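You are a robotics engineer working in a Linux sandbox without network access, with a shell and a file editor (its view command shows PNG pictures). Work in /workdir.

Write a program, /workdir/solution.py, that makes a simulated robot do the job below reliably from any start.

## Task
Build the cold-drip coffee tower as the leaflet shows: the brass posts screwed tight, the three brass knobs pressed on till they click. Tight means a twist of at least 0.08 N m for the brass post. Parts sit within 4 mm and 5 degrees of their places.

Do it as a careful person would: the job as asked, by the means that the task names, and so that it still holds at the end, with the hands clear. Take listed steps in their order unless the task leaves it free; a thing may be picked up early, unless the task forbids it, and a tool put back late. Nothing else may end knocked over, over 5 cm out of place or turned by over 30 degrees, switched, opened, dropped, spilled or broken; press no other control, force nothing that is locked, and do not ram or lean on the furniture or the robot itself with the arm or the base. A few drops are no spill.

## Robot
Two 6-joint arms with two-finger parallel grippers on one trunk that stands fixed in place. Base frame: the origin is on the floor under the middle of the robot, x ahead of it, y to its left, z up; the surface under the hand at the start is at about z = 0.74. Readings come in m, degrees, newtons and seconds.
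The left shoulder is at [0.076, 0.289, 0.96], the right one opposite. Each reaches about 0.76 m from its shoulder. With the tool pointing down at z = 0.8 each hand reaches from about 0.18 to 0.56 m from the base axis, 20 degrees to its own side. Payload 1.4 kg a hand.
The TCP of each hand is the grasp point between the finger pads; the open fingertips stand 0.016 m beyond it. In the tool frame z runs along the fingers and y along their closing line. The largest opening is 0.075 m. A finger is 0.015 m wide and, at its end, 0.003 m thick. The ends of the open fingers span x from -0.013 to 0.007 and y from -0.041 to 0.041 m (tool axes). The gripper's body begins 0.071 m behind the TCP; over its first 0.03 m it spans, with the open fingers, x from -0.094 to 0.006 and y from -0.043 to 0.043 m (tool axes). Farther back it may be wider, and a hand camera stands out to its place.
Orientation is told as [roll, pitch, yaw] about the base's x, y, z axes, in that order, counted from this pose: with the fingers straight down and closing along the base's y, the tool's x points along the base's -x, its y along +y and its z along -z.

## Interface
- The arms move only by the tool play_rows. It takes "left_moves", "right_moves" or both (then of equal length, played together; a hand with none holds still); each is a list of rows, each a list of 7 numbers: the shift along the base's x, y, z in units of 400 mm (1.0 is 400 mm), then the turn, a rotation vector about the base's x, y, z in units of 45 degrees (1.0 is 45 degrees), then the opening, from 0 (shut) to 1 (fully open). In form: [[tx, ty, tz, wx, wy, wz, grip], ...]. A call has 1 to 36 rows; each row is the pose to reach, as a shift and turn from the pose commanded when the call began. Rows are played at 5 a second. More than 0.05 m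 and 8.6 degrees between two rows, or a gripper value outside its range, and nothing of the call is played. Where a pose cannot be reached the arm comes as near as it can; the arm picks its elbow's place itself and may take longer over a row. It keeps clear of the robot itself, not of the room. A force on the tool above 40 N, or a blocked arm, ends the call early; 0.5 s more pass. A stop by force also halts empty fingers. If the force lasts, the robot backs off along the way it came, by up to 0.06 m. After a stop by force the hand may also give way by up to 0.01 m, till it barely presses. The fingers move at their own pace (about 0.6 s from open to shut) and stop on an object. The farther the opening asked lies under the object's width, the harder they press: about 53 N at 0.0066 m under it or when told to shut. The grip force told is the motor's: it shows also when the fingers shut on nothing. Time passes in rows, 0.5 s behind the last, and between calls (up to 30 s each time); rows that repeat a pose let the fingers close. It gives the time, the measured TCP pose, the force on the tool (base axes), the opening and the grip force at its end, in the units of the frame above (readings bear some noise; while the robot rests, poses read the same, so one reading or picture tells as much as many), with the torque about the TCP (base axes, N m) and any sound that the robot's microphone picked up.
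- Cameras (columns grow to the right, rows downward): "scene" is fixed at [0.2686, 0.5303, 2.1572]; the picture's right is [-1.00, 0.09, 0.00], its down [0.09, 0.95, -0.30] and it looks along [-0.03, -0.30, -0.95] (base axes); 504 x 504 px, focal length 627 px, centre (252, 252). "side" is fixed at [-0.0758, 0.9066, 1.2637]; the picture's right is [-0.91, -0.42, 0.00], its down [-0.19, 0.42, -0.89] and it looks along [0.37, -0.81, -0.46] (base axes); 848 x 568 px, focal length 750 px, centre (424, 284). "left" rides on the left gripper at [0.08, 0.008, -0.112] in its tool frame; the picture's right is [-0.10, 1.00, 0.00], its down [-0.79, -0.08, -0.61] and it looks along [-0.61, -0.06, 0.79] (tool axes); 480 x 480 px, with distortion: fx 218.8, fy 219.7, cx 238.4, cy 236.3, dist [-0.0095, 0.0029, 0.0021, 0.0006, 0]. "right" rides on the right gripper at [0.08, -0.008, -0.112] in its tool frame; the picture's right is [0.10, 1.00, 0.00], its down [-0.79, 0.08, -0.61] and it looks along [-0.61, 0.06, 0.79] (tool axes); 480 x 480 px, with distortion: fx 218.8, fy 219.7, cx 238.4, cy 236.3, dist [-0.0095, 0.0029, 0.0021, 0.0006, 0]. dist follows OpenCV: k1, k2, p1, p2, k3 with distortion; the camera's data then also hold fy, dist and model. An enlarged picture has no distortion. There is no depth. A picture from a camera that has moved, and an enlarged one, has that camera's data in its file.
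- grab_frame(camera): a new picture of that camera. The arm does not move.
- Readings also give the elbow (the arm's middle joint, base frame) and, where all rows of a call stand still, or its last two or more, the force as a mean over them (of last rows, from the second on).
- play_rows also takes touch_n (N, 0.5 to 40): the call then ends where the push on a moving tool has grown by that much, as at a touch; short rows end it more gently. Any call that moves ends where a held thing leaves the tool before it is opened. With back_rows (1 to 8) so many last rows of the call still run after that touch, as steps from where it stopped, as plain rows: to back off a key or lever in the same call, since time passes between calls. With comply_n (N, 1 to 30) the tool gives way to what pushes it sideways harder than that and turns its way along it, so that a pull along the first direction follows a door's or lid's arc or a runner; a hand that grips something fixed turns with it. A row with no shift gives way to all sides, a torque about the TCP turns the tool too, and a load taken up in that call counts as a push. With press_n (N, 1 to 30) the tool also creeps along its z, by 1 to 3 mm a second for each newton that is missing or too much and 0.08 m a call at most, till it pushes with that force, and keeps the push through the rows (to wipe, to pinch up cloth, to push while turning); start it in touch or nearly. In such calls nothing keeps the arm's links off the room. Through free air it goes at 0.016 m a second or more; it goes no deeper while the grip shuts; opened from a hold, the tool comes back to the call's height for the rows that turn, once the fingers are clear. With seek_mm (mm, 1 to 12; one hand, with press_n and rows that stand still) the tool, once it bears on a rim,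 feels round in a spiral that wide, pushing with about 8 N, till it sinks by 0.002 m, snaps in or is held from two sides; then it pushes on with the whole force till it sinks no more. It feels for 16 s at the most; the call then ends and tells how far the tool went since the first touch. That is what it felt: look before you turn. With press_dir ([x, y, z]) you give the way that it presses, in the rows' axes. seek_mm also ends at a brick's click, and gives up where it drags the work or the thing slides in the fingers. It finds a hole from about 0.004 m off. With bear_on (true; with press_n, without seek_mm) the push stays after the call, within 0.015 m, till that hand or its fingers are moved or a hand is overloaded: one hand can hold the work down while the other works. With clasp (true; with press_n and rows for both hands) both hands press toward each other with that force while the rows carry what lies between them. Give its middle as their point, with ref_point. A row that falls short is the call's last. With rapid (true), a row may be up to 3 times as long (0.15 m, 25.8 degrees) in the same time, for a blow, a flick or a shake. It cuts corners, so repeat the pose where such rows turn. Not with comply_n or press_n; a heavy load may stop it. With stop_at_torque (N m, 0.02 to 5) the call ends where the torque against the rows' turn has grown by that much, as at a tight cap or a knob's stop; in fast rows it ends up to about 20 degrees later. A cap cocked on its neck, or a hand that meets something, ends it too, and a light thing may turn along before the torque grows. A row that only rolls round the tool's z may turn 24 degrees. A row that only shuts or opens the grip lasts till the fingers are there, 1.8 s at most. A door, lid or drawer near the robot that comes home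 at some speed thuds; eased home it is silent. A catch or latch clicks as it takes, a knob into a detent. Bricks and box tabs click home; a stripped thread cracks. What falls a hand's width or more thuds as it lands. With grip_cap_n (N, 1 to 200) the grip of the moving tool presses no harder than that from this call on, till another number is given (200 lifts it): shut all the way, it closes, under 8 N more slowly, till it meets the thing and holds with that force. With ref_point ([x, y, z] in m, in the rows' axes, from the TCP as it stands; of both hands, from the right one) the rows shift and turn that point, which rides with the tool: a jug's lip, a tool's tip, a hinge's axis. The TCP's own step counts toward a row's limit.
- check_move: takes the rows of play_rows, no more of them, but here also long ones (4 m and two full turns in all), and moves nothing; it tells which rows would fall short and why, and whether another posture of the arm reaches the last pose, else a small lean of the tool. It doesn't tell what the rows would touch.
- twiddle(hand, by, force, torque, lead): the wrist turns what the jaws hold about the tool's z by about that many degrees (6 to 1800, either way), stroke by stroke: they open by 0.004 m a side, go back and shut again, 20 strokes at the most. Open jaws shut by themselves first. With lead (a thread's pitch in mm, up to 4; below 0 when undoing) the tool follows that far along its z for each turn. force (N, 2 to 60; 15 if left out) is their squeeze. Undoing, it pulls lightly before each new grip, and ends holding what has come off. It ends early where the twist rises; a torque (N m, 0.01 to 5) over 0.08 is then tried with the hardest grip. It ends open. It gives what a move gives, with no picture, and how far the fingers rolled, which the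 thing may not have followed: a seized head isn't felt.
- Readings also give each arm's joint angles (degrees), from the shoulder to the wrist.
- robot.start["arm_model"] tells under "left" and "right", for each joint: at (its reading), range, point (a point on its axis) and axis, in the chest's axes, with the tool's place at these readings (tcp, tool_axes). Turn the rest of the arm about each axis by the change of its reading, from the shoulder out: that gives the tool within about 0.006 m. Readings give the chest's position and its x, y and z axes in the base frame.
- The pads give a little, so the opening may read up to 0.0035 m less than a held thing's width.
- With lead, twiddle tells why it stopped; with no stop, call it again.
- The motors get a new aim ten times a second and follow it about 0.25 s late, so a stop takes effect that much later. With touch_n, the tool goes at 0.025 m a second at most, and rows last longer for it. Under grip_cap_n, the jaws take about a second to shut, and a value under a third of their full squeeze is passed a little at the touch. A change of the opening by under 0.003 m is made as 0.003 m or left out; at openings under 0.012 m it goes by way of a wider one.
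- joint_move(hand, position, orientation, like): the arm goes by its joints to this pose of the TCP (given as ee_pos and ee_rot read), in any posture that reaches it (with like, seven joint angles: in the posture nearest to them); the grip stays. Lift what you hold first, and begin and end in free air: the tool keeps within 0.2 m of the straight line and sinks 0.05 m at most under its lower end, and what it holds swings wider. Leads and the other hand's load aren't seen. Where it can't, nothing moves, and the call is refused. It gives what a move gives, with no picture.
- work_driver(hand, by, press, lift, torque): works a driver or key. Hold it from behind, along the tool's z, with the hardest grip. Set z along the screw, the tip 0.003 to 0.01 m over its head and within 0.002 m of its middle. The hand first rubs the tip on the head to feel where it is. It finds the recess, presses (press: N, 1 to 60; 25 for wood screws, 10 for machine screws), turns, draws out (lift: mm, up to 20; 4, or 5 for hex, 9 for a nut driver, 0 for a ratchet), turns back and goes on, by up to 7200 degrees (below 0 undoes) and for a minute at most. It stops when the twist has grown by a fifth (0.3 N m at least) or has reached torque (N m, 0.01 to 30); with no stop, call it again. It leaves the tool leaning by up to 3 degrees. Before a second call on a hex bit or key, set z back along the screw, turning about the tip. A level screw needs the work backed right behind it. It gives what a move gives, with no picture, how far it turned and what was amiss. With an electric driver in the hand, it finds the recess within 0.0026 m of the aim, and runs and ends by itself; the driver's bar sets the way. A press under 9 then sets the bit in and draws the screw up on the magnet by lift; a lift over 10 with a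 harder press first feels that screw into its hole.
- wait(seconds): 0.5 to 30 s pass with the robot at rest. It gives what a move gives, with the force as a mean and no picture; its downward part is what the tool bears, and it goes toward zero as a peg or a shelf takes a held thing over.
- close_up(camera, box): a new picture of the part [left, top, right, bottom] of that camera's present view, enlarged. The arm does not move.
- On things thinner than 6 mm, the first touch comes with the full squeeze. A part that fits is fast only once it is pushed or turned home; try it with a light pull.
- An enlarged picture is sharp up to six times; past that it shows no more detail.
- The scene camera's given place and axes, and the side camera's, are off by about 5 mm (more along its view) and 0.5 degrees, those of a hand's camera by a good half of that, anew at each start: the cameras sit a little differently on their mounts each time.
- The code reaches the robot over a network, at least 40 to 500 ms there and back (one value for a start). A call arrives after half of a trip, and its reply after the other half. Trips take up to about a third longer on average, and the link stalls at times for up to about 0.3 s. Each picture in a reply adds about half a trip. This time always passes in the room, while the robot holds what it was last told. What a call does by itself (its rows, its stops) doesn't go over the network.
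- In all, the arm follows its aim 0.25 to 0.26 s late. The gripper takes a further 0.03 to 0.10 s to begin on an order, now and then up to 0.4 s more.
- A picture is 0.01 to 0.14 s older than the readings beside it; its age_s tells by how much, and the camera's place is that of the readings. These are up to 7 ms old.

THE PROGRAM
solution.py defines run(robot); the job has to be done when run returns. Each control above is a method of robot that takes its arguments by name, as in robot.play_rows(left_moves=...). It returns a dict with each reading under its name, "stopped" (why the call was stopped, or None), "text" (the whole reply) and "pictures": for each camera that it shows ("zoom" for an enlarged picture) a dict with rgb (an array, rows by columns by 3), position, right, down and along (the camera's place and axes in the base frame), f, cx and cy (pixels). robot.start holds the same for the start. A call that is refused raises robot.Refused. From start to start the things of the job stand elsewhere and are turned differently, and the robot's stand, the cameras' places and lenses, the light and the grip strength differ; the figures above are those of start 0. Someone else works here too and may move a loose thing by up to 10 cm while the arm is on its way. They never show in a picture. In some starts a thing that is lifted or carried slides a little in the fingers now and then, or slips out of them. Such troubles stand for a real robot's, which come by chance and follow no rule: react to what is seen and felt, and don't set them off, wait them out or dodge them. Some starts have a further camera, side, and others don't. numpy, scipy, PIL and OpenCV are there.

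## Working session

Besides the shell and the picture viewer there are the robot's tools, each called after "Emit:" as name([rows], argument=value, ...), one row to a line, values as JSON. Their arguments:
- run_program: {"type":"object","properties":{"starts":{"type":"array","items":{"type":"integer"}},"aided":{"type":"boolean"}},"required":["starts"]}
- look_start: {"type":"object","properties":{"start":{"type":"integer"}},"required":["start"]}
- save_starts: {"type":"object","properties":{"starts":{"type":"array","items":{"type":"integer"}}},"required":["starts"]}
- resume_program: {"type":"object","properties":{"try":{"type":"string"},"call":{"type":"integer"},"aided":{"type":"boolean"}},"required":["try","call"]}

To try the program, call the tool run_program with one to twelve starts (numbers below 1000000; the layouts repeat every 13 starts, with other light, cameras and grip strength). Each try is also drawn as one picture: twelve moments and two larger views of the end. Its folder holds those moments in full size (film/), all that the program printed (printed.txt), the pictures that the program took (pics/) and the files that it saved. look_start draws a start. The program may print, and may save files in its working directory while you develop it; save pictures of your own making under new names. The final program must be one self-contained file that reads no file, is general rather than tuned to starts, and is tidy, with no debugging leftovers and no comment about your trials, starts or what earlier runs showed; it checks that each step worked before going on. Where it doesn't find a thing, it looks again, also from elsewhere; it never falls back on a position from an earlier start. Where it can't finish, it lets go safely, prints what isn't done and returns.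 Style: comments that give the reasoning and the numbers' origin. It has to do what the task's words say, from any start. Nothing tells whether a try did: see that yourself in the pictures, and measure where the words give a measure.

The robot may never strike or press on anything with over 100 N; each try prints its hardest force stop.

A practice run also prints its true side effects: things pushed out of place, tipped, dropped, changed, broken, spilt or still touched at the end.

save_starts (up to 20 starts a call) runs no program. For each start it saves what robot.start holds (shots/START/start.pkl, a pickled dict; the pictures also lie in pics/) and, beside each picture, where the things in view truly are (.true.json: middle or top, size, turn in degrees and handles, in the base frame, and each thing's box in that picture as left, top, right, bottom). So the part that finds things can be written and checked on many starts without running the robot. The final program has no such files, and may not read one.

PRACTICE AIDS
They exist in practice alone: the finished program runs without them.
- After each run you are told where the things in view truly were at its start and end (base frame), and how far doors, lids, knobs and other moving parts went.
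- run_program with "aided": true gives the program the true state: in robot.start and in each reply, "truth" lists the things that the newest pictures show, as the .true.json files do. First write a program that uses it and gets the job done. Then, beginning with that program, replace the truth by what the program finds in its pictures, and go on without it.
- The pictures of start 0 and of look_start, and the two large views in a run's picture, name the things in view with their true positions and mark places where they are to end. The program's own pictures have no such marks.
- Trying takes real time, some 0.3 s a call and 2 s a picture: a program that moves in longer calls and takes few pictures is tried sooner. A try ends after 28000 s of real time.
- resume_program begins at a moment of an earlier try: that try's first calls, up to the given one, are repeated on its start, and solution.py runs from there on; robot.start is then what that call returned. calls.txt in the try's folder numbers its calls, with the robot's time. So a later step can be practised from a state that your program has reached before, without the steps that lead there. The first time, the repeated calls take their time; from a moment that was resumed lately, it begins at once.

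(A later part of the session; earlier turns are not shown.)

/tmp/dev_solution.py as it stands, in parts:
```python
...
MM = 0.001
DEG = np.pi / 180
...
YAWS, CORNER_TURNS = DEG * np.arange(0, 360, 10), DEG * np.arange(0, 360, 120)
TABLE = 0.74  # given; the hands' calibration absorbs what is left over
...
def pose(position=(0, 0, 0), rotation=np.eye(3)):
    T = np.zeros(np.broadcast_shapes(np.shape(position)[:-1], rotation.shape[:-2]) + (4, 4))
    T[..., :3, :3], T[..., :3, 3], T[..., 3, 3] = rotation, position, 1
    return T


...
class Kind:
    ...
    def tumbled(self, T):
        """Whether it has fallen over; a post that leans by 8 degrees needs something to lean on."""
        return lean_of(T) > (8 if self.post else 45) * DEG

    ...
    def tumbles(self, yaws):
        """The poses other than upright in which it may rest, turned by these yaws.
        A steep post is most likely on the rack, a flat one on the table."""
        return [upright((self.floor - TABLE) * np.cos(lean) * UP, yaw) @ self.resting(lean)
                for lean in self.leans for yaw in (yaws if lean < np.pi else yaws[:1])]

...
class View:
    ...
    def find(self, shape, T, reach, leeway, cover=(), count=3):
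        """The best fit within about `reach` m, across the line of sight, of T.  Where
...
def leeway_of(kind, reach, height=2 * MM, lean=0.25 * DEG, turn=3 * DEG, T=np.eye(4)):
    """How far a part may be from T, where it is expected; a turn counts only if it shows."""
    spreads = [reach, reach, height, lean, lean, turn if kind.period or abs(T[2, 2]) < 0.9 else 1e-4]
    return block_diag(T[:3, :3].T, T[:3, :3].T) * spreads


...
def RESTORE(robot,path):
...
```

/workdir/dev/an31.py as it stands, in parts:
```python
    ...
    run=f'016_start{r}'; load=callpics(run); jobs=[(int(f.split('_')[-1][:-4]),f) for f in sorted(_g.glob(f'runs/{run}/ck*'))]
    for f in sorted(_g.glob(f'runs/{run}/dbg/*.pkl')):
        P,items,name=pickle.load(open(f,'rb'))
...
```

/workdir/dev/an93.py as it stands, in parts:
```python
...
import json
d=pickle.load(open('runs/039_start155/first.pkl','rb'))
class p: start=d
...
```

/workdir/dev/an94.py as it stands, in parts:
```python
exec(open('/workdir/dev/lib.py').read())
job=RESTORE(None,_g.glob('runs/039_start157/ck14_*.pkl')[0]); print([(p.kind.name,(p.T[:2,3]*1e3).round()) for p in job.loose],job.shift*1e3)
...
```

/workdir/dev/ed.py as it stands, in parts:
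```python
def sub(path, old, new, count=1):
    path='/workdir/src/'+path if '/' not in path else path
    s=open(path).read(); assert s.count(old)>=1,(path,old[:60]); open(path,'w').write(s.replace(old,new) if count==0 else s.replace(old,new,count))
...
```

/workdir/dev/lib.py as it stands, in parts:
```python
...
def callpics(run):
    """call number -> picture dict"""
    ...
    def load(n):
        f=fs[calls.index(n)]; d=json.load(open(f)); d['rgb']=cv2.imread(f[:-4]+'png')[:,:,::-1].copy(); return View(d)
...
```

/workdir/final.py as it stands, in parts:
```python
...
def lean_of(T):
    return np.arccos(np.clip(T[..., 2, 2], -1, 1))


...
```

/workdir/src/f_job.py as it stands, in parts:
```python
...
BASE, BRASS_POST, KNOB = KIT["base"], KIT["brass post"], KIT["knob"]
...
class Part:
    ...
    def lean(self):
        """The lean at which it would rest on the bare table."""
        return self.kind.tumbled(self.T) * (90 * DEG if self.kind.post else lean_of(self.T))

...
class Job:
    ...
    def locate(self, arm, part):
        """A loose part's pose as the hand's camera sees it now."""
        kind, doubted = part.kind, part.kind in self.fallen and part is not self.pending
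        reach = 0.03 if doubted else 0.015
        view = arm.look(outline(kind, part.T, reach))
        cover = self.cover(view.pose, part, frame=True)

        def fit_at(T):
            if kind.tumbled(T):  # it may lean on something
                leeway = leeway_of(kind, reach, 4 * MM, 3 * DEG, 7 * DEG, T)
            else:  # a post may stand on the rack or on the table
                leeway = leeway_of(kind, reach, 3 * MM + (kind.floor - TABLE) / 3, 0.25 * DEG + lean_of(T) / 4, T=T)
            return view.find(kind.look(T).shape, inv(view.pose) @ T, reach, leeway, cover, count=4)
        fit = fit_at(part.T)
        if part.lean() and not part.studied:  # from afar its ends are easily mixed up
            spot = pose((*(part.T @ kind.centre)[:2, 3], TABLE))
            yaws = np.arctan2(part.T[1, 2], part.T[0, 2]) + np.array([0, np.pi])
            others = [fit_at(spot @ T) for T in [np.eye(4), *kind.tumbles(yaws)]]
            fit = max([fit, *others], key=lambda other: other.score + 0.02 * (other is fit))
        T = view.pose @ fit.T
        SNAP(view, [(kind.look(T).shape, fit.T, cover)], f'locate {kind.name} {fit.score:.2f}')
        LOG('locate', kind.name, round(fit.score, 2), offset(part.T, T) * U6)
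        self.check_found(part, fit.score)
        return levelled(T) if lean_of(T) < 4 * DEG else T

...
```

```bash
cd /workdir; cp final_040.py solution.py; for s in 157 153; do echo == $s; grep -v "found\|calibrated\|^ *File\|^    \|Traceback" runs/041_start$s/log.txt | awk '/PICK/{p=1} p' | grep -v "travel" | cut -c1-150 | awk '{k=$3$4$5; c[k]++; if(c[k]<=4) print}' | head -34; done
```

```text
== 157
[143 197] PICK knob right cost 0.23 tilt 45 [ 605.21 -162.82  740.  ] lean 0 
[146 227] locate knob 0.09 [-0.31  0.89 -0.05  0.   -0.    0.  ]
[146 227] !! SETBACK Lost('the knob is not where it was')
[220 284] PICK knob right cost 0.35 tilt 45 [ 614.26 -229.3   740.  ] lean 0 
[223 322] locate knob 0.58 [ 2.18  1.39 -3.48 -0.01 -0.01  0.  ]
[231 328]   gripped F [-2.   0.1  1.1] M [ 0.02  0.   -0.02] w 16.5 g 57
[232 330]   lifted F [ 5.3  0.8 -2.8] M [-0.02 -0.04 -0.01] w 16.5 g 57
[234 331]   held knob 0.53 [ 0.07 -0.47  0.58 -0.33 -0.06  0.  ] w 16.5
[235 331]   held knob 0.53 [ 0.12 -0.49  0.59 -0.36 -0.22  0.  ] w 16.5
[235 331] !! SETBACK Trouble('there is no room to put the knob down')
[239 336]   held knob 0.56 [ 0.25 -0.45  0.45 -0.34  0.08 -0.  ] w 16.5
[239 336] SET DOWN knob [ 470. -240.  740.] 0.07826445624029969 tilt 45
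[242 343]   held knob 0.57 [ 0.27 -0.51  0.45 -0.41 -0.   -0.  ] w 16.5
[246 347]   set [ 2.9  -0.25 -2.25 -0.07 -0.92 -0.06] F [-3.1 -0.7  2.8] M [-0.01  0.03  0.  ] w 16.5 g 57
[248 349] PICK knob right cost 0.12 tilt 45 [ 472.9  -239.74  740.  ] lean 0 
[251 355] locate knob 0.62 [ 0.39 -0.26 -1.88 -0.01 -0.    0.  ]
[256 359]   gripped F [0.4 0.  0.2] M [-0.01 -0.02 -0.01] w 16.5 g 57
[257 361]   lifted F [-1.4 -1.  -3.6] M [ 0.03 -0.09  0.02] w 16.5 g 57
[259 362]   held knob 0.69 [ 0.31 -0.5  -0.4  -0.43 -0.25  0.  ] w 16.5
[260 362]   held knob 0.69 [ 0.32 -0.51 -0.41 -0.42 -0.24 -0.  ] w 16.5
[260 362] !! SETBACK Trouble('there is no room to put the knob down')
[264 366]   held knob 0.66 [ 0.5  -0.48 -0.5  -0.4  -0.08 -0.  ] w 16.5
[264 366] SET DOWN knob [ 470. -240.  740.] 0.07801011303675176 tilt 45
[267 371]   held knob 0.67 [ 0.3  -0.51 -0.4  -0.44 -0.25 -0.  ] w 16.5
[271 375]   set [ 3.25  0.45 -2.76  0.05 -0.7  -0.03] F [0.4 0.7 4.4] M [-0.06  0.11 -0.02] w 16.5 g 57
[273 377] PICK knob right cost 0.12 tilt 45 [ 473.12 -238.99  740.  ] lean 0 
[276 383] locate knob 0.63 [-0.51  0.23 -2.06 -0.01 -0.    0.  ]
[280 386]   gripped F [ 1.7  0.6 -0.4] M [-0.05  0.   -0.04] w 16.5 g 57
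[281 388]   lifted F [-1.2  0.2 -4.1] M [ 0.04 -0.08 -0.02] w 16.5 g 56
[283 389]   held knob 0.67 [ 0.35 -0.62  0.04 -0.61 -0.25 -0.  ] w 16.5
[284 389]   held knob 0.67 [ 0.37 -0.61  0.02 -0.59 -0.22 -0.  ] w 16.5
[284 389] !! SETBACK Trouble('there is no room to put the knob down')
[288 394]   held knob 0.64 [ 0.51 -0.58 -0.02 -0.59 -0.23 -0.  ] w 16.5
[288 394] SET DOWN knob [ 470. -240.  740.] 0.07776061729294005 tilt 45
== 153
[138 192] PICK knob left cost 0.17 tilt 45 [ 451.32 -196.45  740.  ] lean 0 
[142 226] locate knob 0.64 [ 1.27  0.15  2.15 -0.01  0.01 -0.  ]
[149 232]   gripped F [ 0.1 -0.6  0.1] M [-0.01 -0.04 -0.01] w 16.7 g 51
[150 234]   lifted F [-3.7  4.2 -2.1] M [-0.05 -0.05 -0.01] w 16.7 g 51
[152 235]   held knob 0.66 [-0.01  0.15  0.04  0.01 -0.43 -0.  ] w 16.7
[153 235]   held knob 0.66 [-0.02  0.15  0.06  0.02 -0.39 -0.  ] w 16.7
[153 235] SET DOWN knob [585.   348.66 757.88] 2.9738594049554505 tilt -46
[156 246]   held knob 0.62 [-0.12  0.19  0.11  0.08  0.34 -0.  ] w 16.7
[160 250]   set [-2.41  1.29 -0.38  0.22  0.09 -0.35] F [-2.7  0.4  4.8] M [-0.43  0.36 -0.23] w 16.7 g 51
[236 316] PICK carafe right cost 0.64 tilt 45 [642.46 -66.43 740.  ] lean 0 
[240 357] locate carafe 0.51 [-1.86  3.4  -4.67 -0.16  0.15  0.  ]
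[246 363]   gripped F [ 1.7  1.2 -0.4] M [ 0.03 -0.02  0.  ] w 56.4 g 25
[247 365]   lifted F [-6.3 -2.6 -2.8] M [ 0.03 -0.03  0.03] w 56.4 g 25
[249 366]   held carafe 0.5 [-0.18 -0.21  0.71 -0.23  0.7   0.  ] w 56.4
[250 366]   held carafe 0.47 [-1.2  -0.28  0.1  -0.41  2.26  0.  ] w 56.4
[250 366] !! SETBACK Trouble('there is no room to put the carafe down')
[254 372]   held carafe 0.46 [-0.94 -0.26  0.16 -0.28  2.07  0.  ] w 56.4
[254 372] SET DOWN carafe [560. -20. 740.] 0.03802213756474407 tilt 47
[257 378]   held carafe 0.45 [-1.52 -0.23  0.05 -0.02  2.39 -0.  ] w 56.4
[261 383]   set [ 1.58 -0.1  -3.04 -0.03 -0.54  0.09] F [-1.2  0.   2.7] M [-0.06  0.11  0.01] w 56.4 g 25
[263 385] PICK carafe right cost 0.50 tilt 38 [561.42 -19.3  740.  ] lean 0 
[266 392] locate carafe 0.53 [ 0.98  0.55 -3.52 -0.05  0.1  -0.  ]
[271 397]   gripped F [5.2 3.2 0.2] M [-0.03  0.09  0.  ] w 56.4 g 21
[272 399]   lifted F [-1.3 -0.5 -3.6] M [ 0.05 -0.06  0.06] w 56.4 g 25
[274 400]   held carafe 0.58 [ 0.16 -0.15  0.89 -0.09  0.32  0.  ] w 56.4
[275 400]   held carafe 0.58 [ 0.17 -0.14  0.91 -0.08  0.3   0.  ] w 56.4
[275 400] !! SETBACK Trouble('there is no room to put the carafe down')
[279 406]   held carafe 0.59 [ 0.15 -0.16  0.94 -0.1   0.28  0.  ] w 56.4
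[279 406] SET DOWN carafe [500. -20. 740.] 0.03831748999593738 tilt 38
[282 412]   held carafe 0.58 [ 0.15 -0.1   0.93 -0.06  0.27  0.  ] w 56.4
[286 416]   set [ 1.54  0.26 -2.85 -0.03 -0.41  0.04] F [0.5 1.1 2.1] M [-0.09  0.06  0.05] w 56.4 g 26
[288 419] PICK carafe left cost 0.27 tilt 30 [501.2 -19.  740. ] lean 0 
[294 440] locate carafe 0.53 [-1.25 -2.4  -0.81  0.01  0.11 -0.  ]
[301 447]   gripped F [-4.3  3.2 -0.7] M [-0.02 -0.07  0.01] w 56.8 g 26
```

```bash
cd /workdir; for s in 150 151 154 159; do echo == $s; awk '/STAGED/{p=1} p' runs/041_start$s/log.txt | grep "PICK\|BLOCKING\|SETBACK\|SET DOWN\|found knob\|found tank\|settle" | cut -c1-140; done
```

```text
== 150
[343 445] found knob [340.8  -15.66 750.  ] lean 0 yaw 0 [(1.01, True)]
[343 445] found knob [ 295.17 -293.7   748.88] lean 90 yaw 101 [(0.86, True)]
[343 445] found tank [ 356.67 -285.    779.  ] lean 0 yaw 0 [(0.72, True)]
[343 445] found knob [ 283.08 -374.43  750.  ] lean 0 yaw 0 [(0.54, False)]
[343 445] PICK knob right cost 2.44 tilt -40 [ 297.1  -303.51  748.88] lean 90 to lean 15
[357 496] SET DOWN knob [ 547.45 -340.45  742.3 ] 0.04560430858421982 tilt 34
[366 513] PICK knob right cost 0.16 tilt 22 [ 549.91 -340.64  740.  ] lean 0 
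[378 527] SET DOWN knob [430. -30. 740.] 0.03775595725782991 tilt 23
== 151
[267 383] BLOCKING 3.732482312053956 [('tank', array([ 410.67, -287.17]))]
[267 383] PICK tank right cost 2.00 tilt 23 [ 410.67 -287.17  740.  ] lean 0 to lean 0
[270 421] !! SETBACK Lost('the tank is not where it was')
[348 484] found knob [416.61 134.24 750.  ] lean 0 yaw 0 [(1.01, True)]
[348 484] found knob [ 372.05 -342.51  750.  ] lean 0 yaw 0 [(0.83, True)]
[348 484] found tank [ 427.2  -284.72  768.97] lean 90 yaw -131 [(0.7, True)]
[348 484] found knob [ 464.26 -322.92  748.88] lean 90 yaw 94 [(0.67, True)]
[348 484] BLOCKING 3.6033681176528245 [('tank', array([ 452.99, -255.47]))]
[348 484] PICK tank right cost 2.27 tilt 40 [ 452.99 -255.47  768.97] lean 90 to lean 0
[364 534] SET DOWN tank [ 400. -140.  740.] 0.4801448253339653 tilt -50
[374 553] PICK knob right cost 2.79 tilt 35 [ 465.   -332.89  748.88] lean 90 to lean 15
[378 573] PICK knob right cost 1.70 tilt -25 [ 471.23 -315.83  748.07] lean 89 to lean 15
[392 594] SET DOWN knob [488.02 108.34 742.3 ] 0.14169388670070246 tilt 48
[402 613] PICK knob right cost 0.44 tilt 38 [490.94 111.89 740.  ] lean 0 
[421 633] SET DOWN knob [ 620. -330.  740.] 0.04062712364930307 tilt 38
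== 154
[344 460] found knob [504.84 -14.12 750.  ] lean 0 yaw 0 [(1.11, True)]
[344 460] found knob [341.41  57.11 750.  ] lean 0 yaw 0 [(1.09, True)]
[344 460] found knob [ 382.05 -116.43  750.  ] lean 0 yaw 0 [(0.9, True)]
[344 460] found tank [ 547.71 -229.43  779.  ] lean 0 yaw 0 [(0.76, True)]
[344 460] !! SETBACK Lost('no lying knob')
[418 544] found knob [508.99 -10.47 750.  ] lean 0 yaw 0 [(1.04, True)]
[418 544] found knob [339.64  52.04 750.  ] lean 0 yaw 0 [(1.01, True)]
[418 544] found knob [ 378.16 -119.28  748.88] lean 90 yaw -161 [(0.81, True)]
[418 544] found tank [ 548.63 -226.18  779.  ] lean 0 yaw 0 [(0.76, True)]
[418 544] PICK knob left cost 1.84 tilt 35 [ 387.6  -115.98  748.88] lean 90 to lean 15
[434 596] SET DOWN knob [348.71 207.76 742.3 ] 0.4962165245049022 tilt -40
[444 616] PICK knob left cost 0.40 tilt 30 [350.39 208.82 740.  ] lean 0 
[457 636] SET DOWN knob [580. 110. 740.] 0.044682699886425266 tilt 30
== 159
[261 378] PICK knob right cost 2.58 tilt 50 [431.41 -74.36 748.88] lean 90 to lean 0
[264 402] PICK knob right cost 7.12 tilt 45 [416.01 -79.69 747.9 ] lean 89 to lean 89
[276 419] SET DOWN knob [ 375.   -208.66  748.88] 0.4797732267453182 tilt 46
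[286 432] PICK knob right cost 1.85 tilt -25 [ 376.16 -208.27  747.32] lean 89 to lean 15
[289 445] PICK knob right cost 1.61 tilt 35 [ 382.38 -196.36  748.63] lean 89 to lean 15
[301 464] SET DOWN knob [ 449.55 -237.45  742.3 ] 0.431267412738808 tilt -38
[309 479] PICK knob right cost 0.84 tilt 45 [ 451.52 -237.15  740.  ] lean 0 
[322 497] SET DOWN knob [400. 150. 740.] 0.06904183415159029 tilt 45
```

```bash
cd /workdir; cat > dev/an95.py <<'E'
exec(open('/workdir/dev/lib.py').read())
import re
first=pickle.load(open('runs/039_start155/first.pkl','rb'))
out={0:[],1:[]}
for run in sorted(_g.glob('runs/041_start*')+_g.glob('runs/039_start*')+_g.glob('runs/03[34]_start*')):
    try: pic=callpics(run[5:])
    except Exception as e: continue
    for f in sorted(_g.glob(run+'/dbg/*.pkl')):
        P,items,name=pickle.load(open(f,'rb'))
        if not name.startswith('locate knob') or float(name.split()[-1])<.35: continue
        n=int(re.search(r'(\d+)b*\.pkl',f).group(1)); T=P@items[0][0]; down=int(KNOB.tumbled(T))
        if not down and len(out[0])>=45: continue
        try: v=pic(n)
        except ValueError: continue
        v.pose=P; spot=pose((*(T@KNOB.centre)[:2,3],TABLE))
        def fit_at(T):
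            lw=leeway_of(KNOB,.03,4*MM,3*DEG,7*DEG,T) if KNOB.tumbled(T) else leeway_of(KNOB,.03,3*MM,.25*DEG,T=T)
            return v.find(KNOB.shape,inv(P)@T,.03,lw,[],count=4).score
        t0=time.time(); up=fit_at(spot); ly=max(fit_at(spot@R) for R in KNOB.tumbles(YAWS[::3])); out[down].append((up,ly,time.time()-t0,run[5:],n))
for d in (0,1):
    a=np.array([o[:3] for o in out[d]]); print('lying' if d else 'upright',len(a),'time %.1f'%a[:,2].mean()); print(' up',np.sort(a[:,0]).round(2)); print(' ly-up',np.sort(a[:,1]-a[:,0]).round(2))
E
timeout 560 python3 dev/an95.py
```

```text
upright 45 time 0.8
 up [0.53 0.54 0.54 0.54 0.54 0.54 0.55 0.55 0.55 0.55 0.55 0.56 0.56 0.56 0.57 0.57 0.57 0.57 0.57 0.58 0.58 0.58 0.58 0.58 0.58 0.59 0.59 0.59 0.59 0.59 0.6  0.6  0.61 0.61 0.63 0.63 0.63 0.63 0.63 0.63 0.64 0.64 0.64
 0.64 0.65]
 ly-up [-0.19 -0.18 -0.18 -0.18 -0.17 -0.17 -0.17 -0.17 -0.17 -0.17 -0.17 -0.16 -0.16 -0.16 -0.16 -0.16 -0.16 -0.16 -0.15 -0.15 -0.14 -0.14 -0.14 -0.14 -0.14 -0.14 -0.14 -0.14 -0.13 -0.13 -0.13 -0.12 -0.11 -0.11 -0.11 -0.11
 -0.1  -0.1  -0.1  -0.1  -0.1  -0.09 -0.09 -0.09 -0.06]
lying 11 time 0.7
 up [0.32 0.33 0.35 0.37 0.38 0.41 0.42 0.43 0.47 0.47 0.49]
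 ly-up [0.14 0.15 0.16 0.16 0.17 0.22 0.25 0.26 0.27 0.27 0.34]
```

```bash
cd /workdir; python3 - <<'E'
exec(open('dev/ed.py').read())
sub('f_job.py','''        if part.lean() and not part.studied:  # from afar its ends are easily mixed up
            spot = pose((*(part.T @ kind.centre)[:2, 3], TABLE))
            yaws = np.arctan2(part.T[1, 2], part.T[0, 2]) + np.array([0, np.pi])
''','''        # From afar the ends of a tumbled part are easily mixed up, and a lying knob passes for a standing one.
        if (part.lean() or doubted and kind is KNOB) and not part.studied:
            spot = pose((*(part.T @ kind.centre)[:2, 3], TABLE))
            yaws = np.arctan2(part.T[1, 2], part.T[0, 2]) + YAWS[::18 if part.lean() else 3]
''')
E
./mk.sh >/dev/null; cat > dev/an96.py <<'E'
exec(open('/workdir/dev/lib.py').read())
import re
# the real locate() on stored pictures, always told that the knob stands
for run,ck in (('041_start150',0),('041_start151',0),('041_start154',0),('041_start159',0)):
    pic=callpics(run); job=RESTORE(None,_g.glob('runs/039_start157/ck14_*.pkl')[0]); job.loose=[]; job.built=[]; job.base=None; job.fallen={KNOB}; res=[]
    for f in sorted(_g.glob(f'runs/{run}/dbg/*.pkl')):
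        P,items,name=pickle.load(open(f,'rb'))
        if not name.startswith('locate knob'): continue
        T=P@items[0][0]; v=pic(int(re.search(r'(\d+)b*\.pkl',f).group(1))); v.pose=P
        class arm: look=staticmethod(lambda pts:v)
        got=job.locate(arm,Part(KNOB,pose((*(T@KNOB.centre)[:2,3],TABLE))))
        res.append('%.0f>%.0f(%.0fdeg)'%(lean_of(T)/DEG,lean_of(got)/DEG,np.arccos(np.clip(T[:3,2]@got[:3,2],-1,1))/DEG))
    print(run,res)
E
python3 dev/an96.py; python3 dev/final.py; cp final.py solution.py; python3 dev/names.py; diff final_040.py solution.py; cp -r src src_042
```

```text
041_start150 ['0>0(0deg)', '88>88(0deg)', '0>0(0deg)']
041_start151 ['0>0(0deg)', '89>89(0deg)', '87>87(1deg)', '0>0(0deg)']
041_start154 ['0>0(0deg)', '89>89(177deg)', '0>0(0deg)']
041_start159 ['0>0(0deg)', '89>91(3deg)', '89>90(1deg)', '89>89(0deg)', '88>89(1deg)', '0>0(0deg)']
2216 lines
attr? fit any 1142
1590a1591
>             self.fallen.add(part.kind)
1641c1642,1643
<         if part.lean() and not part.studied:  # from afar its ends are easily mixed up
---
>         # From afar the ends of a tumbled part are easily mixed up, and a lying knob passes for a standing one.
>         if (part.lean() or doubted and kind is KNOB) and not part.studied:
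1643c1645
<             yaws = np.arctan2(part.T[1, 2], part.T[0, 2]) + np.array([0, np.pi])
---
>             yaws = np.arctan2(part.T[1, 2], part.T[0, 2]) + YAWS[::18 if part.lean() else 3]
2073c2075,2078
<         limit, harmless, blocking = cost([]) + 6, [], []
---
>         # A cost of 6 is a gap of about 2 mm, one of 2 a gap of 4 mm or so.  A short part that has
>         # tumbled is placed less exactly than that, and the fingers would tip its neighbour over.
>         bare, harmless, blocking = cost([]), [], []
>         limit = bare + (2 if part.lean() and not part.kind.post else 6)
2084c2089
<             for good in (spots[costs < limit - 4], spots[costs < limit]):
---
>             for good in (spots[costs < bare + 1.5], spots[costs < limit]):
```

```bash
cd /workdir; sed -i 's/^        res.append/        got=job.locate(arm,Part(KNOB,got)); res.append/' dev/an96.py; python3 dev/an96.py; cmp final.py solution.py && echo "solution.py is the final build"
```

```text
041_start150 ['0>0(0deg)', '88>87(1deg)', '0>0(0deg)']
041_start151 ['0>0(0deg)', '89>89(0deg)', '87>86(1deg)', '0>0(0deg)']
041_start154 ['0>0(0deg)', '89>89(178deg)', '0>0(0deg)']
041_start159 ['0>0(0deg)', '89>90(1deg)', '89>90(1deg)', '89>88(1deg)', '88>89(0deg)', '0>0(0deg)']
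solution.py is the final build
```

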